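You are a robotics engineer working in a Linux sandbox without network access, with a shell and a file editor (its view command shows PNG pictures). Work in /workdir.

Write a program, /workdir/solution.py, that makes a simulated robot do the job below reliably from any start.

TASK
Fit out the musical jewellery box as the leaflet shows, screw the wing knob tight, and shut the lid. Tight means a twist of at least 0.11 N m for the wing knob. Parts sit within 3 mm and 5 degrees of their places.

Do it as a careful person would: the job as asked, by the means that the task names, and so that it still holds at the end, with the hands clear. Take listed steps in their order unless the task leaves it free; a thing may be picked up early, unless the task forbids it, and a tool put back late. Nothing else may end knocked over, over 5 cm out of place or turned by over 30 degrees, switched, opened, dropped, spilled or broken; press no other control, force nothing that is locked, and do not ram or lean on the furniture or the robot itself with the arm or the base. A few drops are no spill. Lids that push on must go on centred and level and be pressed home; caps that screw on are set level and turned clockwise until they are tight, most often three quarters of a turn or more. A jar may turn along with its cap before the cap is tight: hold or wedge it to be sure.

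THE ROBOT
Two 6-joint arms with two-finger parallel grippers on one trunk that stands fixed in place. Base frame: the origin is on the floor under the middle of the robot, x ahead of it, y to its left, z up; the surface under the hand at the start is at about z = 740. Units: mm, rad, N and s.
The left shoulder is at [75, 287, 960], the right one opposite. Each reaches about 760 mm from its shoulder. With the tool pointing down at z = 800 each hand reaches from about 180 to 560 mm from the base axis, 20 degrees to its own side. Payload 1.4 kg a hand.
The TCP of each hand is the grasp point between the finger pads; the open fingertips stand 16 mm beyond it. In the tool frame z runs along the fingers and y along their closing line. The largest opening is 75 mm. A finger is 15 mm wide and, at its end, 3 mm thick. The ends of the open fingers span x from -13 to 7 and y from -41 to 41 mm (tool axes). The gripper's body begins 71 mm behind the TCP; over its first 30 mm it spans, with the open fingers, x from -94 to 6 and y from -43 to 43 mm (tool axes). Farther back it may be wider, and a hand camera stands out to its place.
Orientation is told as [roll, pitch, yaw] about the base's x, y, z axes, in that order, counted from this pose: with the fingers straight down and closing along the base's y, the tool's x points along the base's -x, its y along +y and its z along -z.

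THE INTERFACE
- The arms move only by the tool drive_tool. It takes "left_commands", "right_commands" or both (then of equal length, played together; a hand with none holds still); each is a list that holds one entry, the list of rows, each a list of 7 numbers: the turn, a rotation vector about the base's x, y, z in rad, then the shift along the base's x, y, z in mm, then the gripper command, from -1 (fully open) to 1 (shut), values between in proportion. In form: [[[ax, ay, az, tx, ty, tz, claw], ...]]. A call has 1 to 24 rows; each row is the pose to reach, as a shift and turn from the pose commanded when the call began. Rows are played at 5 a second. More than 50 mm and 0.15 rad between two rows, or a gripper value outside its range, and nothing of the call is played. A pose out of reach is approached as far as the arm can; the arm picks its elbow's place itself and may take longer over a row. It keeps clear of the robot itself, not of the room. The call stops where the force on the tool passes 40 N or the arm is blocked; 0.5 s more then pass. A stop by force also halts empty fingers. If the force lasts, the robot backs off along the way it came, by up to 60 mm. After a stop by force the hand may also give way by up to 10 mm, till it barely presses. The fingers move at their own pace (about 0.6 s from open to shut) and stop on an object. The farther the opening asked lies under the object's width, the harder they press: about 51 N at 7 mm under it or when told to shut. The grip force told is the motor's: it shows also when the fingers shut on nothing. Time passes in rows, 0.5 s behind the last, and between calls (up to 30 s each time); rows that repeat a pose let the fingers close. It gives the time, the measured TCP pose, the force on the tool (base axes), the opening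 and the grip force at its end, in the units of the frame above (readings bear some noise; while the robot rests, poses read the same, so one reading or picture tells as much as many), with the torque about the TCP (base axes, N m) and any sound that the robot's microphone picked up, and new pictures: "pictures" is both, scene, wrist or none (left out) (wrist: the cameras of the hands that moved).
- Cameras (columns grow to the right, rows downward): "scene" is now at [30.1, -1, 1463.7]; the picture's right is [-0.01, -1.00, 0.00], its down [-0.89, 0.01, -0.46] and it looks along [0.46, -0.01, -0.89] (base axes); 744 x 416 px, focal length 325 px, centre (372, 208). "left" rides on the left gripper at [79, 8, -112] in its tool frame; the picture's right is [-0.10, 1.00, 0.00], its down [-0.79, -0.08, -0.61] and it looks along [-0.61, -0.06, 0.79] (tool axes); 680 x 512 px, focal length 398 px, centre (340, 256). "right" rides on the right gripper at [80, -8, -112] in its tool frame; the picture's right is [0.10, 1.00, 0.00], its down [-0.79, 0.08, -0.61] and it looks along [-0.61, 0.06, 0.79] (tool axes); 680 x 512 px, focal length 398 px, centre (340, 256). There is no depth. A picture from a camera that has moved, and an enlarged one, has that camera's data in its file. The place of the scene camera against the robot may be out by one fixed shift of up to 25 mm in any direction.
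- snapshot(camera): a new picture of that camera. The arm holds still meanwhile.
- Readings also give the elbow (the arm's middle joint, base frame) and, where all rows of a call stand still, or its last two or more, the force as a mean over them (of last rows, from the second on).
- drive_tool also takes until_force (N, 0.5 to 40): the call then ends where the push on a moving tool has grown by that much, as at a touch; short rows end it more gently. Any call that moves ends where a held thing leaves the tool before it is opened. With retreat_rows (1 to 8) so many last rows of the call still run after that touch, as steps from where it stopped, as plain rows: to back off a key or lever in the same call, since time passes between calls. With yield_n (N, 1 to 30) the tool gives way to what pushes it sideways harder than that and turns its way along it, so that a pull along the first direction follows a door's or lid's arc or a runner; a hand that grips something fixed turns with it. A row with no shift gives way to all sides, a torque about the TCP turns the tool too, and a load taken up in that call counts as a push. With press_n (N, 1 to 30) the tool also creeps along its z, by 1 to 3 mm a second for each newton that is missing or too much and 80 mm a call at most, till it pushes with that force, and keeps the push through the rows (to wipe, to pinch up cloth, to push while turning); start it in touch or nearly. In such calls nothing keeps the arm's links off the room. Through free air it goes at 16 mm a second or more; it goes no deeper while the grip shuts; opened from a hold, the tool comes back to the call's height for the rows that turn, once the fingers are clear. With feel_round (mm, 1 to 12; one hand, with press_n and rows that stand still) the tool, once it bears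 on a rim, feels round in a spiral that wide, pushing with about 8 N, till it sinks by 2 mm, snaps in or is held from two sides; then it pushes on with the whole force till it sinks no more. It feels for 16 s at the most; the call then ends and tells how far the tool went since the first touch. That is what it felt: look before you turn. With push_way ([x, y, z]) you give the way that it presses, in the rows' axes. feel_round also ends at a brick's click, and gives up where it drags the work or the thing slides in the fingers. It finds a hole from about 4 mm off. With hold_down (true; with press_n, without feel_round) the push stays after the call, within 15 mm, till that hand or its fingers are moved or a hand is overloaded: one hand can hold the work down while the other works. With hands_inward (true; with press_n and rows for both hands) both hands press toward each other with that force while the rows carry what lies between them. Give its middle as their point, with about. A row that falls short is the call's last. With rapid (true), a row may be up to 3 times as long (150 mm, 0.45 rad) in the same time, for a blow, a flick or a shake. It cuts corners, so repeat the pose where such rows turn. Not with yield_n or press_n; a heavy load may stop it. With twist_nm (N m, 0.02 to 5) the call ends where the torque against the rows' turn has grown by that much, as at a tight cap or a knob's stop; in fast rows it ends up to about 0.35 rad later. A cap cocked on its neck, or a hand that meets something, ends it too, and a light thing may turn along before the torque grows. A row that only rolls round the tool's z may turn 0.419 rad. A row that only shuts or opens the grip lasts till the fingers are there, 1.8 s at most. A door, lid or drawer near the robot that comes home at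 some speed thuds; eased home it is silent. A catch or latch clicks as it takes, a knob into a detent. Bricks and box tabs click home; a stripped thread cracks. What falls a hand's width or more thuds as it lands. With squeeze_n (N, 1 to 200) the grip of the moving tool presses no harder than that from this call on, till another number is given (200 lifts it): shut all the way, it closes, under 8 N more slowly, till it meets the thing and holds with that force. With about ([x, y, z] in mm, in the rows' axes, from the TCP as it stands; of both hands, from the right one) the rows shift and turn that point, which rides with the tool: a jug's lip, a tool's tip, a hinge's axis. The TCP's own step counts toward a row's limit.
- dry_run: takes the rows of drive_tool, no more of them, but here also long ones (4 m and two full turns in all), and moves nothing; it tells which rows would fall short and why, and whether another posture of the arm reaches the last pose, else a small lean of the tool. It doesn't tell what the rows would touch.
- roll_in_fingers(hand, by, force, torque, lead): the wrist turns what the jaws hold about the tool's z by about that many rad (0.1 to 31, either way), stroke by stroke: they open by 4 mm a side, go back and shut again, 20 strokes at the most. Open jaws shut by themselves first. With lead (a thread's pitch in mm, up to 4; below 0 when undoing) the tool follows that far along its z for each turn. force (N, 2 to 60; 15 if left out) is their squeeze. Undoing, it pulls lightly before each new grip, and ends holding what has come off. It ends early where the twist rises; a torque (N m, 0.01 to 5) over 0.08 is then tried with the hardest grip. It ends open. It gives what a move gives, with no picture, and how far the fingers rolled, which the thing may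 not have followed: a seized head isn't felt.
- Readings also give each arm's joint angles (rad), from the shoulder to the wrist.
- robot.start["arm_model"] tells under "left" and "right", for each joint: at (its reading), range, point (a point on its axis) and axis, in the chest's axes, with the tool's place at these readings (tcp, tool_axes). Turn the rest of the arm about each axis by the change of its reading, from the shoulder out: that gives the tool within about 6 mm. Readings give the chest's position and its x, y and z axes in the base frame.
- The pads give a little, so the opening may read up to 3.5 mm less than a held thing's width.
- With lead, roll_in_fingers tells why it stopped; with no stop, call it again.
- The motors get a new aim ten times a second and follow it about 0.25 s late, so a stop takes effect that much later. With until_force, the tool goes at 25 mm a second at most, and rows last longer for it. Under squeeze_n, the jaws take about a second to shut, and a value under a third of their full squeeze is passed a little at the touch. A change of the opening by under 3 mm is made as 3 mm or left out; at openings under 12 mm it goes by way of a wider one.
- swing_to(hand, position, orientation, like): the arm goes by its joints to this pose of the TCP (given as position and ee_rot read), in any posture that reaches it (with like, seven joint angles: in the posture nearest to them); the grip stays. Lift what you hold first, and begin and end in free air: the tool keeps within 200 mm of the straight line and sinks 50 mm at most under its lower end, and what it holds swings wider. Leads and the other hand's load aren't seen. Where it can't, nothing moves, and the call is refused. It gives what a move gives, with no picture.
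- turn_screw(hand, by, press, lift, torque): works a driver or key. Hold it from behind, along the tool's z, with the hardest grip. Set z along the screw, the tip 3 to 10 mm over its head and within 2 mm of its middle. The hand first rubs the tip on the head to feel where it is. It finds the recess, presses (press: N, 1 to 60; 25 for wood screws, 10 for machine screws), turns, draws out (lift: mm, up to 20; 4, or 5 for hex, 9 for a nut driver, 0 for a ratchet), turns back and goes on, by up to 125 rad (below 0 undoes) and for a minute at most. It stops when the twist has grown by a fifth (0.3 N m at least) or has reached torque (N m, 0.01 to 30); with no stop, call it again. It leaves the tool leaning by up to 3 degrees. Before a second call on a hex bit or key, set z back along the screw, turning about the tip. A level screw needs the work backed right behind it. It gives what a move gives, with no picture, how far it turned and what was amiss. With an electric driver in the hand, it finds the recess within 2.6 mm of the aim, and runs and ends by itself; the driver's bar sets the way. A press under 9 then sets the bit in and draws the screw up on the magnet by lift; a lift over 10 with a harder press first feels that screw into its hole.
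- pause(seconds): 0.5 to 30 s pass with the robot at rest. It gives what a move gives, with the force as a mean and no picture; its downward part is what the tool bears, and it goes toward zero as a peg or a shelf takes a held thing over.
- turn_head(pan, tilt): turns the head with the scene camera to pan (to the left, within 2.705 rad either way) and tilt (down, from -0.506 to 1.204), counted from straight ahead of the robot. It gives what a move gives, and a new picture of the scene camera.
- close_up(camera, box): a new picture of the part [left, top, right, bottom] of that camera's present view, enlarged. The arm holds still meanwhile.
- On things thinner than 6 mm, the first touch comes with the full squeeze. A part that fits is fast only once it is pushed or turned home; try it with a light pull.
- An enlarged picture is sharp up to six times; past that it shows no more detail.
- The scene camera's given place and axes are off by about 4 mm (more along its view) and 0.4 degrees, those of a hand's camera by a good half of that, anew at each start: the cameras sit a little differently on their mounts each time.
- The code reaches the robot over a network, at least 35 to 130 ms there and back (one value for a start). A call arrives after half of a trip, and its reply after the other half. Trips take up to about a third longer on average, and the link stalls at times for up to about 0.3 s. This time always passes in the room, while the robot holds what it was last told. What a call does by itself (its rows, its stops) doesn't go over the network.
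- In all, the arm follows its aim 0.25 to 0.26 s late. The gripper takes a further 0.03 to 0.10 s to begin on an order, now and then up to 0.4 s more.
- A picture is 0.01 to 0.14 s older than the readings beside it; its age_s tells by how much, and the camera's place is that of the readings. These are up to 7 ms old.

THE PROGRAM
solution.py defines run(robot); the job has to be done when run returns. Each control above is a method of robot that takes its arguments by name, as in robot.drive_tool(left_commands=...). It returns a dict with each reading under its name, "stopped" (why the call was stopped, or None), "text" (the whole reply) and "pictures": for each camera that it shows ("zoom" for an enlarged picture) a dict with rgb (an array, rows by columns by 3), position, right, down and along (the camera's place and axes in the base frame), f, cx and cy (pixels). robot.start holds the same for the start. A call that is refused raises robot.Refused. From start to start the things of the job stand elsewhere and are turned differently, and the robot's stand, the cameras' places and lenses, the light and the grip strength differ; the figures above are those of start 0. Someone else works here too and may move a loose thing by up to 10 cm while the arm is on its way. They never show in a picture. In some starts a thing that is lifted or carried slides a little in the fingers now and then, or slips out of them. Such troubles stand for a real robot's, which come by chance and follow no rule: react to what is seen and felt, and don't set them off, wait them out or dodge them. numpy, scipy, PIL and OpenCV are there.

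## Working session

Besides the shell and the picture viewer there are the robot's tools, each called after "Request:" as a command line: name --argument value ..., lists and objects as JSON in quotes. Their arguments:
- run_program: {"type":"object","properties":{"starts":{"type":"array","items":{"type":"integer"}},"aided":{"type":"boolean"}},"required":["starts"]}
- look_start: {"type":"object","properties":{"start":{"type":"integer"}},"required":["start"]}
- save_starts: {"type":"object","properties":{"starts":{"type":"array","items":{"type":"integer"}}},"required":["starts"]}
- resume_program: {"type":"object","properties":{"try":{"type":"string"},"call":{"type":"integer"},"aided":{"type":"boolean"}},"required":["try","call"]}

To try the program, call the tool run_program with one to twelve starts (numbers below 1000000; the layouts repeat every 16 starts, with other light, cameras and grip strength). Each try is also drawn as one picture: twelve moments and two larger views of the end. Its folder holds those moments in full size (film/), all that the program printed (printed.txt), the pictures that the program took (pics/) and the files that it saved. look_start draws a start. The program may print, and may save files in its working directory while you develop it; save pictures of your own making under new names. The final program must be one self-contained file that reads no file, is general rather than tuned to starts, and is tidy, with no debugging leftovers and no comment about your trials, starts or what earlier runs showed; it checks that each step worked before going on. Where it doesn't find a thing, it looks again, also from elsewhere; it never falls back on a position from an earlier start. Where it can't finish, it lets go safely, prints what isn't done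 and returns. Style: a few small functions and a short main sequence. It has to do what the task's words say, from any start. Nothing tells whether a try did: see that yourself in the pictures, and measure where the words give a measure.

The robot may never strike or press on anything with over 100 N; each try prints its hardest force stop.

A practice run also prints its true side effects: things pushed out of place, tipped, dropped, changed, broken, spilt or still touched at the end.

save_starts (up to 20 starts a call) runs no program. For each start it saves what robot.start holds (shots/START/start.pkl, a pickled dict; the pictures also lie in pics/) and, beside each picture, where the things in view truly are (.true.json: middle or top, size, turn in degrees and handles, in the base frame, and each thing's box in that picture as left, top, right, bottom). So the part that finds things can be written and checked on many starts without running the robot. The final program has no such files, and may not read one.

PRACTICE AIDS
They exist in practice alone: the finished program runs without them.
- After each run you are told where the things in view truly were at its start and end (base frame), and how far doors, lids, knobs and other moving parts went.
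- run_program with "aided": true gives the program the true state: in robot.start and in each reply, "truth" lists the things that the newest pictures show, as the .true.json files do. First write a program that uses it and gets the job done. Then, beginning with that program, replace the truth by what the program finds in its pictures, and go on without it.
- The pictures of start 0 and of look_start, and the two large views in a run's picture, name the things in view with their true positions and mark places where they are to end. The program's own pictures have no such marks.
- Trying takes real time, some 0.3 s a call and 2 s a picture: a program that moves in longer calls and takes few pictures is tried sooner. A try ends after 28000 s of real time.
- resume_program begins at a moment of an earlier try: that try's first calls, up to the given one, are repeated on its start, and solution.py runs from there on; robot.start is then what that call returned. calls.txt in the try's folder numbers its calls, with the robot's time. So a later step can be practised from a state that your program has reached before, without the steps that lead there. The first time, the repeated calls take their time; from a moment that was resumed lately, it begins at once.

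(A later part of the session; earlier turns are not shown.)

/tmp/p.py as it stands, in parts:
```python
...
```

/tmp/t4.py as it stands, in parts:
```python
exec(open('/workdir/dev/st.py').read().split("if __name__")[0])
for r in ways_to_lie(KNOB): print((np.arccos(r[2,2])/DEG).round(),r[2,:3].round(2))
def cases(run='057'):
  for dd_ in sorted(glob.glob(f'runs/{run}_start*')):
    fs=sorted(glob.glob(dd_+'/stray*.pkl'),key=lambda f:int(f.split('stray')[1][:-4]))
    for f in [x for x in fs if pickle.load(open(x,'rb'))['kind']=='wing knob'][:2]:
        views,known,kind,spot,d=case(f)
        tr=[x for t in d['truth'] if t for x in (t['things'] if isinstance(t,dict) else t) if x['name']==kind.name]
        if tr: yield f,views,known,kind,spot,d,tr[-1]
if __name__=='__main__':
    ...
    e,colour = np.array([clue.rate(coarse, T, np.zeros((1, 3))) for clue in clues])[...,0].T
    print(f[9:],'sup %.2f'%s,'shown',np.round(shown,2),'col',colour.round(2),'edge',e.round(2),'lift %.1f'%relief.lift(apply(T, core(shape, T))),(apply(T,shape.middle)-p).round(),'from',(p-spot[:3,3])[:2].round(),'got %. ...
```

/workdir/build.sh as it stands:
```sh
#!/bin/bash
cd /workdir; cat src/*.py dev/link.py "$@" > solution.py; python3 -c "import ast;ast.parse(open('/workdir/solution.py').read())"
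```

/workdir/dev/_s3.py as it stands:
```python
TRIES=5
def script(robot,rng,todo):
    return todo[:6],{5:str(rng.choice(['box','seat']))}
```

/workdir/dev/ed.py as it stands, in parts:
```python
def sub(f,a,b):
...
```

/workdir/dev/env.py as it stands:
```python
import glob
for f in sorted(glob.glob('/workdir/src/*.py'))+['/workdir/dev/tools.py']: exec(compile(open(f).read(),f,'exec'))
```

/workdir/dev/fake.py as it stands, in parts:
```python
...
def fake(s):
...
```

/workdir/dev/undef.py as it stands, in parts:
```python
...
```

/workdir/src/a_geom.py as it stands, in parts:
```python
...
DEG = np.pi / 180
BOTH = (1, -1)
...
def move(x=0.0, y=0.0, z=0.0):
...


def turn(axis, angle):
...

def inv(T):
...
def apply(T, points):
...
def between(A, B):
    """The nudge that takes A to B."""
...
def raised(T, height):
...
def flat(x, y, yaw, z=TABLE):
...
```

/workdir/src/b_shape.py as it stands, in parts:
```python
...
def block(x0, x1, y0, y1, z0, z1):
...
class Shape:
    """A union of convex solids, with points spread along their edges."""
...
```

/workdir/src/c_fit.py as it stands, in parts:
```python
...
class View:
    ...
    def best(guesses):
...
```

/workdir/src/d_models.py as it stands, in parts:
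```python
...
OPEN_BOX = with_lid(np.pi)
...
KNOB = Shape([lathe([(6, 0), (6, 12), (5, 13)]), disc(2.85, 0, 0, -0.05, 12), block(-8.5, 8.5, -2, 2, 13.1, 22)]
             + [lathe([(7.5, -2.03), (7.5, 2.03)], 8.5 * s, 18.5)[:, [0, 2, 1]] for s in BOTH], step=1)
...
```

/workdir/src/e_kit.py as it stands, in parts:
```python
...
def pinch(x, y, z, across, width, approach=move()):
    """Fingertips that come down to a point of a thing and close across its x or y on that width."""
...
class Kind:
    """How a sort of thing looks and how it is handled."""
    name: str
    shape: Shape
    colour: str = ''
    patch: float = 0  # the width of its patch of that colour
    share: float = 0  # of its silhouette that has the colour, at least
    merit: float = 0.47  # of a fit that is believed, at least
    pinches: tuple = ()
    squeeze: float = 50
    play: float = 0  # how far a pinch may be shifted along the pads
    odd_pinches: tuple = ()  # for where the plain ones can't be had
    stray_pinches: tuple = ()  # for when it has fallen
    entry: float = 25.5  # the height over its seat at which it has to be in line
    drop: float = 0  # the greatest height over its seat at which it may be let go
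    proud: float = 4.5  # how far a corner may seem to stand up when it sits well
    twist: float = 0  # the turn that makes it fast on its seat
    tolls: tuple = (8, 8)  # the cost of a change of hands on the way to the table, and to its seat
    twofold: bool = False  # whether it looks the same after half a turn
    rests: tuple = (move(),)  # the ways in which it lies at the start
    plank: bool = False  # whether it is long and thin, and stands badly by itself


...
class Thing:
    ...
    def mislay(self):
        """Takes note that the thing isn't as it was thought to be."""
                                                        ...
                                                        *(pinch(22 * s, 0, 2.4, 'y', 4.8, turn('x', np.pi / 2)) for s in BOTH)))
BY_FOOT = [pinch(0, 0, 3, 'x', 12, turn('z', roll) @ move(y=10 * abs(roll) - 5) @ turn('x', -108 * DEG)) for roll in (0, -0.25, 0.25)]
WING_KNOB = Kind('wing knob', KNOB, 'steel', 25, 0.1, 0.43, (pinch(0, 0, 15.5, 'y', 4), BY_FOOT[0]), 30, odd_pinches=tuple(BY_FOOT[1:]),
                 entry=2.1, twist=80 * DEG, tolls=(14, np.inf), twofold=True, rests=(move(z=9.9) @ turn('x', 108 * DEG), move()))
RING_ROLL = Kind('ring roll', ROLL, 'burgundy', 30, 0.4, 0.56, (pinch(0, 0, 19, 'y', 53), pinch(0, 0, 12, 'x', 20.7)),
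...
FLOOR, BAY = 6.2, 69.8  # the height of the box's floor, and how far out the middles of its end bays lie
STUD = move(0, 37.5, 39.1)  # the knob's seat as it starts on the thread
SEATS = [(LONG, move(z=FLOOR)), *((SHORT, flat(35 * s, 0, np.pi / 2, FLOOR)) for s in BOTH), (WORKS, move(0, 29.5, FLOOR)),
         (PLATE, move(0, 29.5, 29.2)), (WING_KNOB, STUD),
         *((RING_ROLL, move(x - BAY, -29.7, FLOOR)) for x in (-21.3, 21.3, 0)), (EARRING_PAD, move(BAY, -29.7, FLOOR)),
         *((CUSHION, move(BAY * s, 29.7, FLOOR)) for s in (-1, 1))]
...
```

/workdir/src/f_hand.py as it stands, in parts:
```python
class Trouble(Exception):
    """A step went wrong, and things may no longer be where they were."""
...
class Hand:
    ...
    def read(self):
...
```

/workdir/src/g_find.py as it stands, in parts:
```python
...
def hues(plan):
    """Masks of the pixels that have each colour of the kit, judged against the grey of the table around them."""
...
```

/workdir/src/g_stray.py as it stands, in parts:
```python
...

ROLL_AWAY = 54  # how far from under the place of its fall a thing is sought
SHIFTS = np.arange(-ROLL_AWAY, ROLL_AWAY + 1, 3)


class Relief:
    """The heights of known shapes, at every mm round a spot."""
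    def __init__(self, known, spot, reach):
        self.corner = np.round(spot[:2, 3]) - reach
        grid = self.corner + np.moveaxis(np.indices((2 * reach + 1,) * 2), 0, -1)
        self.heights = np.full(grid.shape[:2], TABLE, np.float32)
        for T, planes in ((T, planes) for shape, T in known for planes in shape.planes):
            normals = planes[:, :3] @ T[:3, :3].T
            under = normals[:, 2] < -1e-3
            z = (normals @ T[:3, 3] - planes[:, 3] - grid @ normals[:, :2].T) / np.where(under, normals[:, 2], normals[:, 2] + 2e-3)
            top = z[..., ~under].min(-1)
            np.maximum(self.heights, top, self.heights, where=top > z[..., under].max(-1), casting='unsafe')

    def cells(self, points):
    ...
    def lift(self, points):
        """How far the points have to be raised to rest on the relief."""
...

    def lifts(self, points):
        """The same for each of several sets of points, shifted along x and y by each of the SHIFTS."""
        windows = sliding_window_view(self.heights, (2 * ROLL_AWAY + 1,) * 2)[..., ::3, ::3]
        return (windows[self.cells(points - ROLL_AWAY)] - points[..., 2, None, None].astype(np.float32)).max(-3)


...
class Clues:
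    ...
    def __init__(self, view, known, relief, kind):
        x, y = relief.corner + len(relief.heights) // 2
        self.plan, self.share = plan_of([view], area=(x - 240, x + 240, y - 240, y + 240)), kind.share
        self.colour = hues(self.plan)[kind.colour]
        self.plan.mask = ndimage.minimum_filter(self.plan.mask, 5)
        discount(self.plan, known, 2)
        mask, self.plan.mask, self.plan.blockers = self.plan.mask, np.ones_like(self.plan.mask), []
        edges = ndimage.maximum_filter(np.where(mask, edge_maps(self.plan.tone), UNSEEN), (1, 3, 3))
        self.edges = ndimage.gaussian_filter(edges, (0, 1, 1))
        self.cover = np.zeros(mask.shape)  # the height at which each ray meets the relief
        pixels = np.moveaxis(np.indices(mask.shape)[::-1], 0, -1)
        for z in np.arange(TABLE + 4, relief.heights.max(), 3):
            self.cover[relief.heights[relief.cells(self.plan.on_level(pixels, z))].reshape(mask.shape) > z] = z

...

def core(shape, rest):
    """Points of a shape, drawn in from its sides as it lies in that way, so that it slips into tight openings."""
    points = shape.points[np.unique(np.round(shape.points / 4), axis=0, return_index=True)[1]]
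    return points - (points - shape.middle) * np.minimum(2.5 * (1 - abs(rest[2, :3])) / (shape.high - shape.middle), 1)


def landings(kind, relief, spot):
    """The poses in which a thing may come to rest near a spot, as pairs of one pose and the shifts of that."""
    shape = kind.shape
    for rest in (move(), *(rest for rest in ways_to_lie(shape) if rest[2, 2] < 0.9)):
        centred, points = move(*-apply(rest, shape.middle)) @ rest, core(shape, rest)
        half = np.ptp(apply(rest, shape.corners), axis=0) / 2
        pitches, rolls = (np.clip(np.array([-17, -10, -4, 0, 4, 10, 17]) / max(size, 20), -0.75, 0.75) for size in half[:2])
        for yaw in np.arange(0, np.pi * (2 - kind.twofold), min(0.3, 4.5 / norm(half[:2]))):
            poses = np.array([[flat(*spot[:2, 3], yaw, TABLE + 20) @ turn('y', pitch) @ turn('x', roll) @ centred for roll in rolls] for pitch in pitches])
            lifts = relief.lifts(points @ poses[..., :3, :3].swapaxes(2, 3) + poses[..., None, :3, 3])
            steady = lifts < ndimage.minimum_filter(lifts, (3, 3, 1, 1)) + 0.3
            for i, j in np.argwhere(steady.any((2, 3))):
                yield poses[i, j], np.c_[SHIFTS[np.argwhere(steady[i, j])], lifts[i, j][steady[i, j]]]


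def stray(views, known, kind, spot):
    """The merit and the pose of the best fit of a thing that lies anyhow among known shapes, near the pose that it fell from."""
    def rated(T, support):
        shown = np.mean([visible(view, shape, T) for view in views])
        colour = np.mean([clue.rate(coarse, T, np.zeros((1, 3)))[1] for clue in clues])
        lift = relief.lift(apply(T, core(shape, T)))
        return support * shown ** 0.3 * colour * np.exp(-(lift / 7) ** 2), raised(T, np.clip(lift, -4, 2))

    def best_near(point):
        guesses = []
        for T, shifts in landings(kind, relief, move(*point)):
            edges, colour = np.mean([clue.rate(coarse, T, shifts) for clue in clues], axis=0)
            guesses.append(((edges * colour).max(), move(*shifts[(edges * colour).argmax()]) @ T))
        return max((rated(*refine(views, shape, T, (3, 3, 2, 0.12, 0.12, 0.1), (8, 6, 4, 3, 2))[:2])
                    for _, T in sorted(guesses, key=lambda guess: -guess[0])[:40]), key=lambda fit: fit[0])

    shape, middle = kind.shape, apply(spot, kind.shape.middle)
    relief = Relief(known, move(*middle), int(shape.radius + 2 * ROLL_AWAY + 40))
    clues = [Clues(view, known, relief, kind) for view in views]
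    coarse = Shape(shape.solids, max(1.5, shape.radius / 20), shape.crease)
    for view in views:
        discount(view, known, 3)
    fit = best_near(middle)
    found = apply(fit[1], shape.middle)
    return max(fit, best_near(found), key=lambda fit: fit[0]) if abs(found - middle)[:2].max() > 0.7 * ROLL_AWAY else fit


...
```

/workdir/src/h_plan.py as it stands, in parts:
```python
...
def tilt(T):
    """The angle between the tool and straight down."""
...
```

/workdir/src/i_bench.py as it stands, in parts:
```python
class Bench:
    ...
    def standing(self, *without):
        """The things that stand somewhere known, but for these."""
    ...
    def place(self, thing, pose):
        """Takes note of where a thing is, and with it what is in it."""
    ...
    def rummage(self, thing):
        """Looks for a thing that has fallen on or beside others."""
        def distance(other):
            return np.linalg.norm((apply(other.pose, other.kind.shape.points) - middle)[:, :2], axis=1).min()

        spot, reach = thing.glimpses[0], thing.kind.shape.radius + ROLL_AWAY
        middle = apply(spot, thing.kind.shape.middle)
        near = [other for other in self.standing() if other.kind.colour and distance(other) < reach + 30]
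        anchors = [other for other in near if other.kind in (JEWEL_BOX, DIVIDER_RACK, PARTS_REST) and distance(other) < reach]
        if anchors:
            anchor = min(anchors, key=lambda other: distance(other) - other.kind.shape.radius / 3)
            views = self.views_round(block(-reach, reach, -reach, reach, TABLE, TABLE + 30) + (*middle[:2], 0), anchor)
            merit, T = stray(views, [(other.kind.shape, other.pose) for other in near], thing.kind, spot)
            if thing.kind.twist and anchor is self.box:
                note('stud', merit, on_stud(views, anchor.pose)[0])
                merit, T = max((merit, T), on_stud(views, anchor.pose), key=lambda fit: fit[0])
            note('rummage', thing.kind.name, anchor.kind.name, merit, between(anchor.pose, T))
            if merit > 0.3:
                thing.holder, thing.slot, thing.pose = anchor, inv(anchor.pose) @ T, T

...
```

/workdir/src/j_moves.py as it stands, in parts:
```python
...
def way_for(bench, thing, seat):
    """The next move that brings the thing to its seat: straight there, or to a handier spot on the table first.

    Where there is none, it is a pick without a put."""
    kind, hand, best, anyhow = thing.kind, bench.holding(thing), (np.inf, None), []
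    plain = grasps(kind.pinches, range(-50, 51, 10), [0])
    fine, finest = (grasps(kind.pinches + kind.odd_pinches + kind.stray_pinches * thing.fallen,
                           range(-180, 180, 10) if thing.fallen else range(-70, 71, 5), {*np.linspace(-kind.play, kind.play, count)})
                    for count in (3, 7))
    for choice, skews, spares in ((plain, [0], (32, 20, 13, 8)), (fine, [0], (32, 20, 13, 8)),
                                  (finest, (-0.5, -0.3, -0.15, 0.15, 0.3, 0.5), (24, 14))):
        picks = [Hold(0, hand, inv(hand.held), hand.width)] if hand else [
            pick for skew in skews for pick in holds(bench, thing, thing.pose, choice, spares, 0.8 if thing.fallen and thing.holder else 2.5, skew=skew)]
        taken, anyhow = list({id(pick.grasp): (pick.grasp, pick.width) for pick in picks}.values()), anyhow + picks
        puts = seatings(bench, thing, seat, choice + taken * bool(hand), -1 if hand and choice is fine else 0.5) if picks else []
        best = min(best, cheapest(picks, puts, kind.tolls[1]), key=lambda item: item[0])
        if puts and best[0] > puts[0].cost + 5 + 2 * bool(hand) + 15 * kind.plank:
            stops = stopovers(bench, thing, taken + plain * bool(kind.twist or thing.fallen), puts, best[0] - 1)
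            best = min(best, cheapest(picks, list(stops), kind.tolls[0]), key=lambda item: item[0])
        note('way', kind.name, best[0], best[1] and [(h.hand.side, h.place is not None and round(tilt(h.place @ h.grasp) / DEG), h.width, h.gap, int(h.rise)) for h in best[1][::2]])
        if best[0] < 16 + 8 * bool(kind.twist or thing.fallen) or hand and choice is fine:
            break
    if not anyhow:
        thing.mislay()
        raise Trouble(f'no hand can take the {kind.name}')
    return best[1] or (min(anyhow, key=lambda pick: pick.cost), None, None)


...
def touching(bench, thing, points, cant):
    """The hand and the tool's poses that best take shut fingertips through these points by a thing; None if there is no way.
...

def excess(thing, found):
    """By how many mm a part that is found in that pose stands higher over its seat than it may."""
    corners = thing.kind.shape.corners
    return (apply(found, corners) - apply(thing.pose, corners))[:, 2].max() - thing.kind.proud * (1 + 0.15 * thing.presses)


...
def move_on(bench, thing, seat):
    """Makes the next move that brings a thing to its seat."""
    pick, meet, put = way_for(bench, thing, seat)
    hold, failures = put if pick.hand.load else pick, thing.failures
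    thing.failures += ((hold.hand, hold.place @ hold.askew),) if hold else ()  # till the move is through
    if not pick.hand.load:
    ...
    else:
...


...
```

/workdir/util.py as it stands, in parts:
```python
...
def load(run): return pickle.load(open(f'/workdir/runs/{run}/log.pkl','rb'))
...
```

```bash
cd /workdir && python3 - <<'E'
s=open('/tmp/t4.py').read()
s=s.replace("""        if tr: yield f,views,known,kind,spot,d,tr[-1]""","""        bx=[x for t in d['truth'] if t for x in (t['things'] if isinstance(t,dict) else t) if x['name']=='jewellery box']
        B=[T for s,T in known if s is OPEN_BOX][0]
        if tr: yield f,views,known,kind,spot,d,dict(tr[-1],centre=np.array(tr[-1]['centre'])+np.r_[B[:2,3]-bx[-1]['centre'][:2],0])""")
s=s.replace("for r in ways_to_lie","#")
open('/tmp/t4.py','w').write(s)
E
python3 /tmp/t4.py; sed -n 20,50p src/d_models.py; grep -n "def plan_of" -A22 src/g_find.py
```

```text
start160/stray411.pkl sup 0.34 shown [0.88 0.17 0.74] col [0.59 0.64 1.  ] edge [0.45 0.32 0.65] lift -3.6 [-0.  1.  2.] from [ -0. -53.] got 0.21 [-1. -6.  3.]
start160/stray441.pkl sup 0.42 shown [0.83 0.67 0.73] col [0.59 0.59 1.  ] edge [0.52 0.61 0.65] lift -1.8 [-1.  0. -0.] from [  6. -51.] got 0.28 [-1.  1. -2.]
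start161/stray356.pkl sup 0.60 shown [0.91 0.98 1.  ] col [0.75 0.76 0.68] edge [0.75 0.81 0.83] lift -2.0 [ 1.  1. -0.] from [-59.  16.] got 0.44 [ 1.  1. -2.]
start162/stray403.pkl sup 0.53 shown [0.91 0.91 0.86] col [0.97 0.84 0.94] edge [0.73 0.75 0.72] lift -2.8 [0. 0. 2.] from [-4. -9.] got 0.38 [ 0.  0. -1.]
start162/stray416.pkl sup 0.56 shown [0.91 0.91 0.85] col [0.88 0.92 0.94] edge [0.75 0.75 0.75] lift -1.9 [0. 0. 1.] from [-4. -9.] got 0.50 [ 1.  0. -1.]
start163/stray581.pkl sup 0.51 shown [1. 0. 1.] col [0.76 0.59 0.59] edge [0.72 0.2  0.81] lift -2.6 [ 1. -0.  1.] from [-3. 93.] got 0.13 [  17. -169.    7.]
start163/stray610.pkl sup 0.52 shown [1. 0. 1.] col [1.   0.59 0.59] edge [0.74 0.2  0.81] lift -4.4 [-0. -0.  2.] from [ 0. 92.] got 0.12 [  28. -135.    5.]
start165/stray436.pkl sup 0.54 shown [1. 1. 1.] col [0.88 0.76 0.59] edge [0.77 0.78 0.72] lift -3.8 [-0.  0.  2.] from [-0. 60.] got 0.35 [ 0.  0. -2.]
start166/stray572.pkl sup 0.51 shown [0.82 1.   1.  ] col [1.   1.   0.59] edge [0.65 0.63 0.78] lift -8.5 [1. 0. 2.] from [-19. -54.] got 0.25 [ 4.  1. -0.]
start166/stray602.pkl sup 0.57 shown [0.85 1.   0.97] col [1.   1.   0.59] edge [0.63 0.64 0.78] lift -6.1 [ 1. -1. -1.] from [-18. -54.] got 0.30 [ 0. -1. -6.]
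    """The fingers, and with some room to spare the rail, the wrist and the camera."""
    return Shape(fingers(gap) + [block(-96, 11, -gap / 2 - 26, gap / 2 + 26, -80, -66), block(-98, 10, -58, 58, -108, -76),
                                 lathe([(42, -108), (62, -140), (62, -240)], -44, 0, 10),
                                 block(0, 108, -25, 25, -142, -106)], step=8)


HINGE = move(0, 67.45, 34)
BOX = Shape([block(-105, 105, -60, 60, 0, 6)]
            + [block(-112, 112, 60 * s, 67 * s, 0, 34) for s in BOTH]
            + [block(105 * s, 112 * s, -60, 60, 0, 34) for s in BOTH]
            + [block(a, b, 57 * s, 60 * s, 6, 31) for s in BOTH for a, b in ((-102, -38.2), (-31.8, 31.8), (38.2, 102))]
            + [block(102 * s, 105 * s, 3.2 * t, 60 * t, 6, 31) for s in BOTH for t in BOTH]
            + [lathe([(2.3, 6), (2.3, 13.3), (1.5, 17.3)], 21 * s, 37.5, 12) for s in BOTH]
            + [lathe([(1.8, 71.3 * s - 10), (1.8, 71.3 * s + 10)], 35, 67, 12)[:, ::-1] for s in BOTH], step=3)
LID = Shape([block(-112, 112, a, b, 0, 33) for a, b in ((-134.45, -127.55), (-7.3, -0.45))]
            + [block(105 * s, 112 * s, -127.55, -7.3, 0, 33) for s in BOTH]
            + [block(-105, 105, a, b, 29.6, 33) for a, b in ((-127.55, -117.6), (-17.5, -7.3))]
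            + [block(95.2 * s, 105 * s, -117.6, -17.5, 29.6, 33) for s in BOTH], step=4)


def lid_at(angle):
    return HINGE @ turn('x', -angle)


@cache
def with_lid(angle):
    return joined((BOX, move()), (LID, lid_at(angle)))


OPEN_BOX = with_lid(np.pi)
CONTENTS = Shape([block(-104, 104, -59, 59, 0, 37.5), block(-14, 14, 24, 51, 37.5, 60)], 10)
9:def plan_of(views, rise=0.0, area=AREA):
10-    """Joins views from one spot into a picture that looks straight down; unseen pixels are masked."""
11-    x0, x1, y0, y1 = area
12-    eye, size = views[0].eye + (0, 0, rise), (int((y1 - y0) * SCALE), int((x1 - x0) * SCALE))
13-    picture = dict(rgb=np.zeros((*size[::-1], 3), np.uint8), f=SCALE * (eye[2] - TABLE), position=eye,
14-                   cx=SCALE * (y1 - eye[1]), cy=SCALE * (x1 - eye[0]),
15-                   right=(0, -1, 0), down=(-1, 0, 0), along=(0, 0, -1))
16-    ground = View(picture).on_level(np.mgrid[:size[0], :size[1]].T, TABLE)
17-    seen = np.zeros(len(ground), bool)
18-    for view in views:
19-        uv = view.project(ground - (0, 0, rise)).astype(np.float32)
20-        new = view.shows(ground - (0, 0, rise), 0) & ~seen
21-        warped = cv2.remap(view.rgb, uv.reshape(*size[::-1], 2), None, cv2.INTER_CUBIC)
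22-        picture['rgb'].reshape(-1, 3)[new] = warped.reshape(-1, 3)[new]
23-        seen |= new
24-    plan = View(picture)
25-    plan.mask = seen.reshape(size[::-1])
26-    return plan
27-
28-
29-def hues(plan):
30-    """Masks of the pixels that have each colour of the kit, judged against the grey of the table around them."""
31-    light = plan.tone.mean(-1)
```

```bash
cd /workdir && cat dev/p.py | head -30; cat src/h_plan.py | sed -n 1,48p; sed -n 1,18p src/d_models.py
```

```text
exec(open('/workdir/dev/fake.py').read())
for s in map(int,sys.argv[1:]):
    b=fake(s); out=[]; t0=time.time()
    for kind,seat in SEATS:
        th=[t for t in b.things if t.kind is kind and t.holder is not b.box and t.pose is not None]
        if not th: continue
        th=min(th,key=lambda t:norm((t.pose-b.box.pose)[:2,3])); o=kind.name.split()[-1][:3]
        for k in range(3):
            try: pick,meet,put=way_for(b,th,seat)
            except Trouble as t: o+=' FAIL(%s)'%type(t).__name__[:3]; break
            f=lambda h:'%s%d'%(h.hand.side[0].upper(),round(tilt(h.place@h.grasp)/DEG))
            o+=' '+f(pick)+('>'+f(put) if meet is not None else '')+('' if put.place[2,3]>742 else '~')+('*' if pick.gap<min(75,pick.width+13) else '')
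            th.pose=put.place
            if put.place[2,3]>742: o+='^%d'%put.rise if put.rise else ''; break
        th.slot=seat; th.holder=b.box; th.pose=b.box.pose@seat; out.append(o)
    print(s,'|'.join(out),'%.0fs'%(time.time()-t0),flush=True)


# ---------------------------------------------------------------- planning

LIFT = 70.0  # how high things are raised to be carried


def tilt(T):
    """The angle between the tool and straight down."""
    return np.arccos(np.clip(-T[2, 2], -1, 1))


def bearing(hand, T):
    """The direction in which T lies from the hand's shoulder."""
    return np.arctan2(T[1, 3] + 300 * SIDE[hand.side], T[0, 3] - 60)


def nearness(T, gap, obstacles):
    """About how near the gripper at T comes to the obstacles, up to 12 mm."""
    hand, least = gripper(round(gap)), 12
    for shape, pose in obstacles:
        M = inv(pose) @ T
        corners = apply(M, hand.corners)
        if (corners.min(0) < shape.high + 12).all() and (corners.max(0) > shape.low - 12).all():
            least = min(least, shape.distance(apply(M, hand.points)), hand.distance(apply(inv(M), shape.points)))
    return least


def clearance(T, gap, obstacles):
    """The same, but none if the gripper meets the table."""
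    return nearness(T, gap, obstacles) if apply(T, gripper(round(gap)).corners)[:, 2].min() > TABLE + 0.5 else 0


def off_stand(T, gap):
    """T, moved ahead or up as little as it takes to keep off the robot's stand, where a call would end."""
    poses = (move(*way) @ T for step in range(0, 400, 2) for way in ((step, 0, 0), (0, 0, step)))
    return next(M for M in poses if nearness(M, gap, [(STAND, move())]) >= 4)


def effort(hand, T, heights=(0, LIFT)):
    """How awkward it is for the hand to work at these heights over T; infinite where it can't."""
    room = min(leeway(hand.solve(raised(T, height))) for height in heights)
    if room < 0.015:
        return np.inf
    free = min(nearness(raised(T, height), 40, [(STAND, move(*hand.shift + (12, 0, 2)))]) for height in heights)
    return (0.1 / room) ** 2 + (tilt(T) / 0.6) ** 2 + (2 - free / 6) ** 2




# ---------------------------------------------------------------- the gripper and the kit

TIP = 15.7
FINGER = ((TIP, -5.9, 6.2, 2.68), (-14.1, -27.6, 8.5, 6.1), (-51.3, -51.3, 8.5, 21.5), (-69, -64, 8.5, 21.6))
RAIL = block(-94, 4, -58, 58, -80, -66)
LENS = Shape([lathe([(35, -165), (55, -135), (55, -95), (35, -65)], 80, 0, 8)], 15)  # the room that the robot keeps round a camera


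def fingers(gap, sections=FINGER):
    """Both fingers in the tool frame, from their sections: z, least x, greatest x and thickness."""
    rings = [[(x, gap / 2 + y, z) for x, y in ((a, 0), (b, 0), (b, thick), (a, 0.8 * thick))]
             for z, a, b, thick in sections]
    return [np.array(p + q) * (1, side, 1) for side in (1, -1) for p, q in zip(rings, rings[1:])]


@cache
```

```bash
cd /workdir && python3 - <<'E'
exec(open('/workdir/dev/ed.py').read())
g='g_stray.py'
sub(g,"""ROLL_AWAY = 54  # how far from under the place of its fall a thing is sought
SHIFTS = np.arange(-ROLL_AWAY, ROLL_AWAY + 1, 3)


""","")
sub(g,'''    def lifts(self, points):
        """The same for each of several sets of points, shifted along x and y by each of the SHIFTS."""
        windows = sliding_window_view(self.heights, (2 * ROLL_AWAY + 1,) * 2)[..., ::3, ::3]
        return (windows[self.cells(points - ROLL_AWAY)]''','''    def lifts(self, points, away):
        """The same for each of several sets of points, shifted along x and y in steps of 3 mm, up to so far either way."""
        windows = sliding_window_view(self.heights, (2 * away + 1,) * 2)[..., ::3, ::3]
        return (windows[self.cells(points - away)]''')
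sub(g,"kind.share\n        self.colour = hues(self.plan)[kind.colour]","kind.share\n        self.colour = hues(self.plan)[kind.colour] | (kind.colour == 'steel')  # steel mirrors any colour")
sub(g,"def core(shape, rest):","def core(shape, rest, grain):")
sub(g,"np.round(shape.points / 4)","np.round(shape.points / grain)")
sub(g,"@ rest, core(shape, rest)","@ rest, core(shape, rest, 4)")
sub(g,"core(shape, T)))","core(shape, T, 1)))")
sub(g,"poses[..., None, :3, 3])","poses[..., None, :3, 3], kind.bounce)")
sub(g,"SHIFTS[np.argwhere(steady[i, j])]","3 * np.argwhere(steady[i, j]) - kind.bounce")
sub(g,"Relief(known, move(*middle), int(shape.radius + 2 * ROLL_AWAY + 40))","Relief(known + [(GLASS, T) for other, T in known if other is OPEN_BOX], move(*middle), int(shape.radius + 2 * kind.bounce + 40))")
sub(g,"0.7 * ROLL_AWAY","kind.bounce - 16")
sub(g,"raised(T, np.clip(lift, -4, 2))","raised(T, np.clip(lift, -4, 2)) @ turn('z', np.pi * (kind.twofold and T[2, 1] < 0))")
sub('i_bench.py',"thing.kind.shape.radius + ROLL_AWAY","thing.kind.shape.radius + thing.kind.bounce")
sub('d_models.py',"CONTENTS = ","GLASS = Shape([block(-105, 105, 75, 195, 0, 6)], 50)  # of the open lid\nCONTENTS = ")
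sub('e_kit.py',"    plank: bool","    bounce: int = 54  # how far from under the place of its fall it is sought\n    plank: bool")
sub('e_kit.py',"rests=(move(z=9.9) @ turn('x', 108 * DEG), move()))","rests=(move(z=9.9) @ turn('x', 108 * DEG), move()), bounce=120)")
E
cat > /tmp/t5.py <<'E'
exec(open('/tmp/t4.py').read().split("if __name__")[0])
for k,(f,views,known,kind,spot,d,tr) in enumerate(cases()):
    if k%2!=int(sys.argv[1]): continue
    t0=time.time(); m,T=stray(views,known,kind,spot)
    print(f[9:],'%.2f was %.2f'%(m,d['out'][0]),(apply(T,kind.shape.middle)-tr['centre']).round(1),'tilt %d/%d'%(np.arccos(T[2,2])/DEG,tr['tilt']),'%.2f'%T[2,1],'%.0fs'%(time.time()-t0),flush=True)
E
(OMP_NUM_THREADS=1 python3 /tmp/t5.py 0 & OMP_NUM_THREADS=1 python3 /tmp/t5.py 1; wait) | sort; cat dev/fake.py | head -30
```

```text
exec(open('/workdir/dev/env.py').read())
from types import SimpleNamespace as NS
def fake(s):
    b=Bench(NS(start=pickle.load(open('/workdir/shots/0/start.pkl','rb')))); poses,b.ground=pickle.load(open(f'/workdir/dev/surveyed{s}.pkl','rb'))
    for t,p in zip(b.things,poses): t.pose=p
    if s==8: b.things[-1].pose=flat(202,126,12*DEG)@WING_KNOB.rests[0]@move(z=-13)
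    return bTraceback (most recent call last):
Traceback (most recent call last):
  File "/tmp/t5.py", line 1, in <module>
    exec(open('/tmp/t4.py').read().split("if __name__")[0])
    ~~~~^^^^^^^^^^^^^^^^^^^^^^^^^^^^^^^^^^^^^^^^^^^^^^^^^^^
  File "<string>", line 1
    exec(open('/workdir/dev/st.py').read().split("
                                                 ^
SyntaxError: unterminated string literal (detected at line 1)
  File "/tmp/t5.py", line 1, in <module>
    exec(open('/tmp/t4.py').read().split("if __name__")[0])
    ~~~~^^^^^^^^^^^^^^^^^^^^^^^^^^^^^^^^^^^^^^^^^^^^^^^^^^^
  File "<string>", line 1
    exec(open('/workdir/dev/st.py').read().split("
                                                 ^
SyntaxError: unterminated string literal (detected at line 1)
```

```bash
cd /workdir && python3 - <<'E'
s=open('/tmp/t4.py').read()
open('dev/kc.py','w').write(s[:s.rindex("if __name__")])
t=open('/tmp/t5.py').read().split('\n',1)[1]
open('/tmp/t5.py','w').write("exec(open('/workdir/dev/kc.py').read())\n"+t)
E
(OMP_NUM_THREADS=1 python3 /tmp/t5.py 0 & OMP_NUM_THREADS=1 python3 /tmp/t5.py 1; wait) | sort
```

```text
start160/stray411.pkl 0.26 was 0.21 [-0.6 -6.3  4.9] tilt 47/108 0.01 59s
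start160/stray441.pkl 0.38 was 0.28 [-0.8  0.5 -1.7] tilt 101/108 0.98 58s
start161/stray356.pkl 0.56 was 0.44 [ 0.7  0.7 -2.1] tilt 104/108 0.97 59s
start162/stray403.pkl 0.45 was 0.38 [ 0.3  0.2 -0.8] tilt 84/88 0.94 57s
start162/stray416.pkl 0.51 was 0.50 [ 0.7  0.  -1.2] tilt 86/88 0.96 55s
start163/stray581.pkl 0.41 was 0.13 [ 1.1 -0.1 -1.7] tilt 102/108 0.97 54s
start163/stray610.pkl 0.37 was 0.12 [ 1.9 -1.3 -0. ] tilt 80/108 0.97 54s
start165/stray436.pkl 0.44 was 0.35 [-0.2  0.2 -1.9] tilt 105/108 0.96 55s
start166/stray572.pkl 0.38 was 0.25 [ 0.7  0.3 -2.1] tilt 106/108 0.96 55s
start166/stray602.pkl 0.51 was 0.30 [ 0.7 -0.9 -2.8] tilt 106/108 0.96 53s
```

```bash
cd /workdir && cat > /tmp/t6.py <<'E'
exec(open('/workdir/dev/env.py').read())
T=flat(0,0,0)@WING_KNOB.rests[0]
print(apply(T,KNOB.middle),KNOB.middle,apply(T,KNOB.points)[:,2].min(),apply(T,KNOB.corners)[:,2].min(),apply(T,core(KNOB,T,1))[:,2].min(),apply(T,core(KNOB,T,4))[:,2].min())
import json
for f in sorted(glob.glob('/workdir/shots/[1-5]/pics/*scene*.true.json')):
    d=json.load(open(f)); d=d['things'] if isinstance(d,dict) and 'things' in d else d
    print([{k:v for k,v in t.items() if k not in('box','name')} for t in d if 'knob' in t['name']])
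E
python3 /tmp/t6.py; sed -n 1,45p src/b_shape.py
```

```text
[  0.   -12.34 745.89] [ 0.    0.   12.97] 739.9546562283209 739.9349134181722 740.5252234075931 740.5594721962989
[{'centre': [515.0, 143.0, 746.0], 'size': [31.0, 12.0, 26.0], 'yaw': -45.0, 'tilt': 108, 'foot_top_z': [736.0, 755.0]}]
[]
[{'centre': [323.0, 96.0, 746.0], 'size': [31.0, 12.0, 26.0], 'yaw': -159.0, 'tilt': 108, 'foot_top_z': [736.0, 755.0]}]
[{'centre': [339.0, 199.0, 746.0], 'size': [31.0, 12.0, 26.0], 'yaw': -142.0, 'tilt': 108, 'foot_top_z': [736.0, 755.0]}]
[{'centre': [419.0, 143.0, 746.0], 'size': [31.0, 12.0, 26.0], 'yaw': -164.0, 'tilt': 108, 'foot_top_z': [736.0, 755.0]}]


# ---------------------------------------------------------------- shapes

def block(x0, x1, y0, y1, z0, z1):
    return np.array([(x, y, z) for x in (x0, x1) for y in (y0, y1) for z in (z0, z1)], float)


def lathe(profile, x=0.0, y=0.0, sides=24):
    """An upright round body from (radius, height) pairs."""
    a = np.arange(sides) * 2 * np.pi / sides
    return np.array([(x + r * np.cos(t), y + r * np.sin(t), z) for r, z in profile for t in a])


def slab(length, width, radius, profile, sides=4):
    """A body with a rounded oblong plan from (inset, height) pairs."""
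    points = []
    for k, (sx, sy) in enumerate(((1, 1), (-1, 1), (-1, -1), (1, -1))):
        for a in (k + np.linspace(0, 1, sides + 1)) * np.pi / 2:
            points += [(sx * (length / 2 - radius) + (radius - inset) * np.cos(a),
                        sy * (width / 2 - radius) + (radius - inset) * np.sin(a), z) for inset, z in profile]
    return np.array(points)


def disc(radius, x, y, z, sides=16):
    """A hole or a dot, of which only the rim matters."""
    return lathe([(radius, z), (radius, z + 0.05)], x, y, sides)


def plank(corners, thickness=5.1):
    return np.array([(x, y, z) for x, z in corners for y in (-thickness / 2, thickness / 2)])


def rounding(radius, z, way):
    """The (inset, height) pairs of a rounded top (way 1) or bottom (way -1)."""
    return [(radius * (1 - np.cos(a)), z - way * radius * (1 - np.sin(a))) for a in np.linspace(0, np.pi / 2, 4)]


class Shape:
    """A union of convex solids, with points spread along their edges."""

    def __init__(self, solids, step=2.0, crease=35):
        self.solids, self.step, self.crease, self.planes, rows = solids, step, crease, [], []
        self.corners = np.vstack(solids)
        self.low, self.high, self.radius = self.corners.min(0), self.corners.max(0), np.hypot(*self.corners[:, :2].T).max()
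```

```bash
cd /workdir && cat > /tmp/t6.py <<'E'
exec(open('/workdir/dev/kc.py').read())
for f,views,known,kind,spot,d,tr in cases():
    if '161' not in f and '165' not in f: continue
    T=d['out'][1]; relief=Relief(known,T,60); P=apply(T,core(KNOB,T,1))
    print([M[2,3].round(1) for s,M in known],apply(T,KNOB.middle),tr['centre'],P[:,2].min(),np.unique(relief.heights[relief.cells(P)]))
E
python3 /tmp/t6.py
```

```text
[np.float64(740.0), np.float64(746.2), np.float64(746.2), np.float64(746.2), np.float64(769.2), np.float64(746.2)] [ 373.   -142.26  749.94] [ 372.32 -142.92  752.  ] 744.5031127929688 [744.5]
[np.float64(740.2), np.float64(746.4), np.float64(746.4), np.float64(746.4), np.float64(769.4), np.float64(746.4)] [394.02 -85.71 750.15] [393.93 -85.81 752.  ] 744.7485961914062 [744.75]
```

```bash
cd /workdir && python3 - <<'E'
exec(open('/workdir/dev/ed.py').read())
sub('g_stray.py',"normals[:, 2] + 2e-3)","np.maximum(normals[:, 2], 2e-3))")
E
cat > dev/kp.py <<'E'
"""offline: can a knob that lies in the box be taken? python3 dev/kp.py seed count"""
exec(open('/workdir/dev/fake.py').read())
def note(*a): pass
rng=np.random.default_rng(int(sys.argv[1])); bad=0
for n in range(int(sys.argv[2])):
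    s=int(rng.integers(16)); b=fake(s); B=b.box.pose
    for kind,seat in SEATS[:5]:
        t=next(t for t in b.things if t.kind is kind and t.holder is not b.box); t.holder,t.slot,t.pose=b.box,seat,B@seat
    k=b.things[-1]; others=[(t.kind.shape,t.pose) for t in b.standing(k) if t is b.box or t.holder is b.box]
    relief=Relief(others+[(GLASS,B)],B,260)
    while True:
        x,y=rng.uniform(-100,100),rng.uniform(-55,190 if rng.random()<.4 else 55)
        T=B@flat(x,y,rng.uniform(0,7),0)@move(0,12.3)@WING_KNOB.rests[0]; lift=relief.lift(apply(T,KNOB.corners))
        if lift<7 or abs(x)<20 and 15<y<45: break
    k.pose=raised(T,lift); k.holder,k.slot,k.fallen=b.box,inv(B)@k.pose,True
    t0=time.time()
    try:
        pick,meet,put=way_for(b,k,STUD); o='%s w%g gap%g tilt%d skew%d %s'%(pick.hand.side[0],pick.width,pick.gap,tilt(pick.place@pick.grasp)/DEG,between(pick.askew,pick.grasp)[3:].__abs__().max()/DEG,'put' if put else 'aside')
    except Trouble: o='FAIL'; bad+=1
    print('L%d (%d,%d) foot %d z%d'%(s,x,y,np.arctan2(*(-k.slot[1::-1,2]))/DEG,lift),o,'%.0fs'%(time.time()-t0),flush=True)
print('bad',bad)
E
(OMP_NUM_THREADS=1 timeout 560 python3 dev/kp.py 1 14 >/tmp/o1 & OMP_NUM_THREADS=1 timeout 560 python3 dev/kp.py 2 14 >/tmp/o2; wait); cat /tmp/o1 /tmp/o2
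```

```text
L7 (55,45) foot 105 z6 FAIL 1s
L8 (70,-26) foot 66 z6 FAIL 1s
L9 (2,-38) foot 58 z6 r w12 gap25 tilt10 skew0 put 6s
L8 (-61,154) foot 75 z6 l w12 gap44 tilt0 skew0 put 8s
L13 (43,-23) foot 176 z6 FAIL 1s
L14 (77,-27) foot 38 z6 r w12 gap20 tilt33 skew0 put 14s
L14 (66,147) foot 155 z6 r w12 gap44 tilt24 skew0 put 14s
L3 (-24,114) foot 161 z6 r w12 gap44 tilt0 skew0 put 7s
L8 (26,122) foot -7 z6 r w12 gap44 tilt0 skew0 put 10s
L6 (-51,-37) foot -166 z6 r w12 gap25 tilt33 skew0 put 19s
L14 (-78,14) foot -144 z6 FAIL 1s
L12 (-75,-34) foot -112 z6 FAIL 1s
L15 (81,19) foot 130 z6 r w12 gap32 tilt10 skew0 put 6s
L3 (26,131) foot 100 z6 r w12 gap44 tilt10 skew0 put 6s
bad 5
L13 (2,30) foot -142 z34 r w12 gap44 tilt0 skew0 put 8s
L4 (84,21) foot 132 z6 FAIL 0s
L7 (-59,19) foot 70 z6 l w12 gap20 tilt19 skew0 put 4s
L1 (72,43) foot -23 z6 r w12 gap25 tilt16 skew0 put 8s
L1 (0,-17) foot -60 z6 r w12 gap32 tilt9 skew0 put 7s
L13 (-8,36) foot -115 z34 r w12 gap44 tilt9 skew0 put 6s
L11 (-65,92) foot 135 z6 FAIL 0s
L15 (92,113) foot -47 z6 FAIL 0s
L1 (-40,147) foot 134 z6 r w12 gap44 tilt19 skew0 put 7s
L0 (-61,-23) foot 132 z6 l w12 gap25 tilt33 skew0 put 16s
L9 (81,-32) foot -166 z6 r w12 gap25 tilt0 skew0 put 7s
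L0 (-6,-42) foot 118 z6 r w12 gap20 tilt10 skew0 put 8s
L2 (-15,104) foot 111 z6 l w12 gap44 tilt24 skew0 put 11s
L15 (-69,19) foot -72 z6 FAIL 1s
bad 4
```

```bash
cd /workdir && python3 - <<'E'
exec(open('/workdir/dev/ed.py').read())
sub('e_kit.py',"""BY_FOOT = [pinch(0, 0, 3, 'x', 12, turn('z', roll) @ move(y=10 * abs(roll) - 5) @ turn('x', -108 * DEG)) for roll in (0, -0.25, 0.25)]
""","""ON_SIDE = turn('x', -108 * DEG)  # the way up from a knob that lies on its side
BY_FOOT = [pinch(0, 0, 3, 'x', 12, turn('z', roll) @ move(y=10 * abs(roll) - 5) @ ON_SIDE) for roll in (0, -0.25, 0.25)]
BY_RIM = (pinch(0, -2, 3, 'x', 12, ON_SIDE), pinch(0, -2, 18.5, 'x', 32, ON_SIDE), pinch(0, 0, 13, 'y', 25, ON_SIDE @ move(z=-3.5)),
          *(pinch(14 * s, -2, 18.5, 'y', 14.5, ON_SIDE) for s in BOTH),
          *(pinch(3 * s, 0, 12, 'y', 30, ON_SIDE @ move(z=-3.5) @ turn('z', -0.6 * s)) for s in BOTH))
""")
sub('e_kit.py',"odd_pinches=tuple(BY_FOOT[1:]),\n                 entry=2.1,","odd_pinches=tuple(BY_FOOT[1:]),\n                 stray_pinches=BY_RIM, entry=2.1,")
E
cat > /tmp/t7.py <<'E'
exec(open('/workdir/dev/env.py').read())
R=WING_KNOB.rests[0]
for T,w in BY_RIM:
    M=R@T; P=apply(inv(M),apply(R,np.vstack([KNOB.points,KNOB.corners]))); P=P[(abs(P[:,0])<6)&(P[:,2]<0)]
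    print(w,'tip height %.1f'%M[2,3],'y range',P[:,1].min().round(1),P[:,1].max().round(1),'x at',P[P[:,1].argmin(),[0,2]].round(1),P[P[:,1].argmax(),[0,2]].round(1))
E
python3 /tmp/t7.py
```

```text
12 tip height 7.1 y range -6.0 6.0 x at [ 5.8 -0.2] [ 4.9 -0.5]
32 tip height 2.3 y range -16.0 16.0 x at [ 1.1 -3.4] [ 1.1 -3.4]
25 tip height 2.4 y range -12.2 14.2 x at [-5.2 -1.7] [ 0.  -1.8]
14.5 tip height 2.3 y range -8.4 7.1 x at [ 5.5 -1.5] [ 5.5 -2.3]
14.5 tip height 2.3 y range -8.4 7.1 x at [-5.5 -1.5] [-5.5 -2.3]
30 tip height 2.7 y range -19.3 11.4 x at [ 5.3 -1.4] [ 5.2 -4.4]
30 tip height 2.7 y range -19.3 11.4 x at [-5.3 -1.4] [-5.2 -4.4]
```

```bash
cd /workdir && python3 - <<'E'
exec(open('/workdir/dev/ed.py').read())
s=open('src/e_kit.py').read(); a=s.index('BY_RIM = '); b=s.index('WING_KNOB = ')
s=s[:a]+"""BY_RIM = (pinch(0, -2.5, 18.5, 'x', 32, ON_SIDE), pinch(0, -4.5, 12, 'y', 26, ON_SIDE),
          *(pinch(13.5 * s, -2.5, 18.5, 'y', 15, ON_SIDE) for s in BOTH),
          *(pinch(3.6 * s, -4.5, 11.5, 'y', 30, ON_SIDE @ turn('z', 0.66 * s)) for s in BOTH))
"""+s[b:]
open('src/e_kit.py','w').write(s)
s=open('dev/kp.py').read()
s=s.replace("    k.pose=raised(T,lift)","""    if lift<7 and rng.random()<.6:
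        d=move(*[(1,0),(-1,0),(0,1),(0,-1)][rng.integers(4)]); d=B@d@inv(B)
        while relief.lift(apply(d@d@T,KNOB.corners))<7: T=d@T
        x,y=apply(inv(B)@T,KNOB.middle)[:2]
    k.pose=raised(T,lift)""")
open('dev/kp.py','w').write(s)
E
python3 /tmp/t7.py; (OMP_NUM_THREADS=1 timeout 560 python3 dev/kp.py 1 16 >/tmp/o1 & OMP_NUM_THREADS=1 timeout 560 python3 dev/kp.py 2 16 >/tmp/o2; wait); cat /tmp/o1 /tmp/o2
```

```text
32 tip height 1.8 y range -16.0 16.0 x at [ 1.2 -3.8] [ 1.2 -3.8]
26 tip height 1.9 y range -14.6 11.9 x at [-5.2 -2.1] [ 0.  -2.3]
15 tip height 1.8 y range -8.5 7.0 x at [ 5. -2.] [ 5.  -2.8]
15 tip height 1.8 y range -8.5 7.0 x at [-5. -2.] [-5.  -2.8]
30 tip height 2.1 y range -17.1 13.7 x at [ 0.4 -2.4] [ 1.3 -6.4]
30 tip height 2.1 y range -17.1 13.7 x at [-0.4 -2.4] [-1.3 -6.4]
L7 (55,45) foot 105 z6 FAIL 1s
L13 (-87,38) foot -32 z6 l w12 gap32 tilt0 skew0 put 8s
L5 (1,27) foot 149 z34 l w12 gap44 tilt29 skew0 put 8s
L13 (63,31) foot 166 z6 r w12 gap32 tilt19 skew0 put 6s
L5 (-53,39) foot 81 z6 FAIL 2s
L9 (-43,101) foot 52 z6 r w12 gap44 tilt10 skew0 put 6s
L4 (-69,16) foot -100 z6 l w32 gap45 tilt9 skew0 put 15s
L0 (32,133) foot 174 z6 r w32 gap64 tilt19 skew0 put 13s
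L5 (65,36) foot -142 z6 r w12 gap25 tilt16 skew0 put 9s
L1 (-15,100) foot -117 z6 r w32 gap64 tilt9 skew0 put 10s
L8 (-51,-37) foot -166 z6 r w12 gap25 tilt33 skew0 put 20s
L10 (-78,14) foot -144 z6 FAIL 2s
L9 (19,20) foot -69 z34 r w12 gap44 tilt9 skew0 put 6s
L8 (-2,-22) foot -67 z6 l w12 gap32 tilt24 skew0 put 16s
L1 (-55,-34) foot -112 z6 l w12 gap32 tilt13 skew0 put 21s
L13 (4,41) foot 107 z34 r w12 gap44 tilt0 skew0 put 6s
bad 3
L13 (2,30) foot -142 z34 r w12 gap44 tilt0 skew0 put 8s
L4 (84,20) foot 132 z6 FAIL 1s
L3 (76,40) foot -11 z6 r w12 gap20 tilt19 skew0 put 6s
L8 (53,-42) foot 158 z6 FAIL 2s
L9 (-77,181) foot 129 z6 FAIL 1s
L7 (-40,181) foot 134 z6 l w15 gap47 tilt40 skew0 put 7s
L15 (-10,-45) foot -113 z6 FAIL 2s
L8 (-55,-23) foot 132 z6 FAIL 3s
L14 (63,182) foot 108 z6 r w32 gap52 tilt29 skew0 put 9s
L10 (17,21) foot 87 z34 r w12 gap25 tilt0 skew0 put 9s
L11 (-1,26) foot 83 z34 r w32 gap64 tilt29 skew0 put 13s
L3 (-77,-38) foot 62 z6 r w12 gap20 tilt0 skew0 put 6s
L12 (-61,-35) foot 50 z6 l w12 gap25 tilt24 skew0 put 18s
L0 (-43,-17) foot 0 z6 FAIL 2s
L13 (53,-27) foot -29 z6 r w12 gap25 tilt9 skew0 put 6s
L6 (-54,32) foot 125 z6 FAIL 1s
bad 7
```

```bash
cd /workdir && python3 - <<'E'
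exec(open('/workdir/dev/ed.py').read())
j='j_moves.py'
sub(j,"""    Where there is none, it is a pick without a put.\"\"\"""","""    Where there is none, it is a pick without a put, or not even a pick.\"\"\"""")
sub(j,"""    if not anyhow:
        thing.mislay()
        raise Trouble(f'no hand can take the {kind.name}')
    return best[1] or (min(anyhow, key=lambda pick: pick.cost), None, None)""","""    return best[1] or (min(anyhow, key=lambda pick: pick.cost, default=None), None, None)""")
sub(j,"""    hold, failures = put if""","""    if pick is None:
        if thing.holder is bench.box:
            stir(bench, thing)
        thing.mislay()
        raise Trouble(f'no hand can take the {thing.kind.name}')
    hold, failures = put if""")
sub(j,"""def excess(thing, found):""",'''def stir(bench, thing):
    """Pushes a thing that has fallen into the box toward the middle of its bay, or of the lid, which also turns it."""
    points = apply(thing.pose, thing.kind.shape.points)
    middle = points.mean(0)
    x, y, _ = min(apply(bench.box.pose, [*product((-BAY, 0, BAY), (-29.7, 29.7, 135), [0])]) - middle, key=norm)
    for angle, aside in product((0, 0.5, -0.5, 1, -1, 1.5, -1.5), (7, -7, 13, -13)):
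        lane = flat(*middle[:2], np.arctan2(y, x) + angle, points[:, 2].min() + 3) @ move(y=aside)
        near = min((x for x, y, _ in apply(inv(lane), points) if abs(y) < 4), default=None)
        if near is not None and rub(bench, thing, apply(lane, [(near - 8, 0, 0), (near + 10, 0, 0)])):
            return


def excess(thing, found):''')
s=open('src/j_moves.py').read().replace('\n\n\n\n\n','\n\n\n'); open('src/j_moves.py','w').write(s)
s=open('src/g_find.py').read().replace('\n\n\n\n\n','\n\n\n'); open('src/g_find.py','w').write(s)
s=open('dev/kp.py').read()
s=s.replace("    except Trouble: o='FAIL'; bad+=1","""    except AttributeError:
        R=[]
        def rub(bench,thing,points): R.append(touching(bench,thing,points,0)); return R[-1] is not None
        stir(b,k); o='FAIL stir %d %s'%(len(R),R[-1] is not None); bad+=1""")
s=s.replace("    t0=time.time()\n","    t0=time.time()\n    if len(sys.argv)>3 and n not in map(int,sys.argv[3:]): continue\n")
open('dev/kp.py','w').write(s)
E
(OMP_NUM_THREADS=1 timeout 560 python3 dev/kp.py 1 16 0 4 11 >/tmp/o1 & OMP_NUM_THREADS=1 timeout 560 python3 dev/kp.py 2 16 1 3 4 6 7 13 15 >/tmp/o2; wait); cat /tmp/o1 /tmp/o2
```

```text
L7 (55,45) foot 105 z6 FAIL stir 24 True 2s
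L5 (-53,39) foot 81 z6 FAIL stir 16 True 2s
L10 (-78,14) foot -144 z6 FAIL stir 11 True 3s
bad 3
L4 (84,20) foot 132 z6 FAIL stir 16 True 2s
L8 (53,-42) foot 158 z6 FAIL stir 24 True 4s
L9 (-77,181) foot 129 z6 FAIL stir 8 True 1s
L15 (-10,-45) foot -113 z6 FAIL stir 27 True 3s
L8 (-55,-23) foot 132 z6 FAIL stir 11 True 3s
L0 (-43,-17) foot 0 z6 FAIL stir 27 True 3s
L6 (-54,32) foot 125 z6 FAIL stir 4 True 1s
bad 7
```

```bash
cd /workdir && sed -i 's/TRIES=5/TRIES=6/' dev/_s3.py && ./build.sh dev/_inj.py dev/_s3.py; python3 dev/undef.py
```

```text
undefined BLOB in run
undefined FIRST in run
unused ['TAG', 'TRUTH', 'run', 'sys']
```

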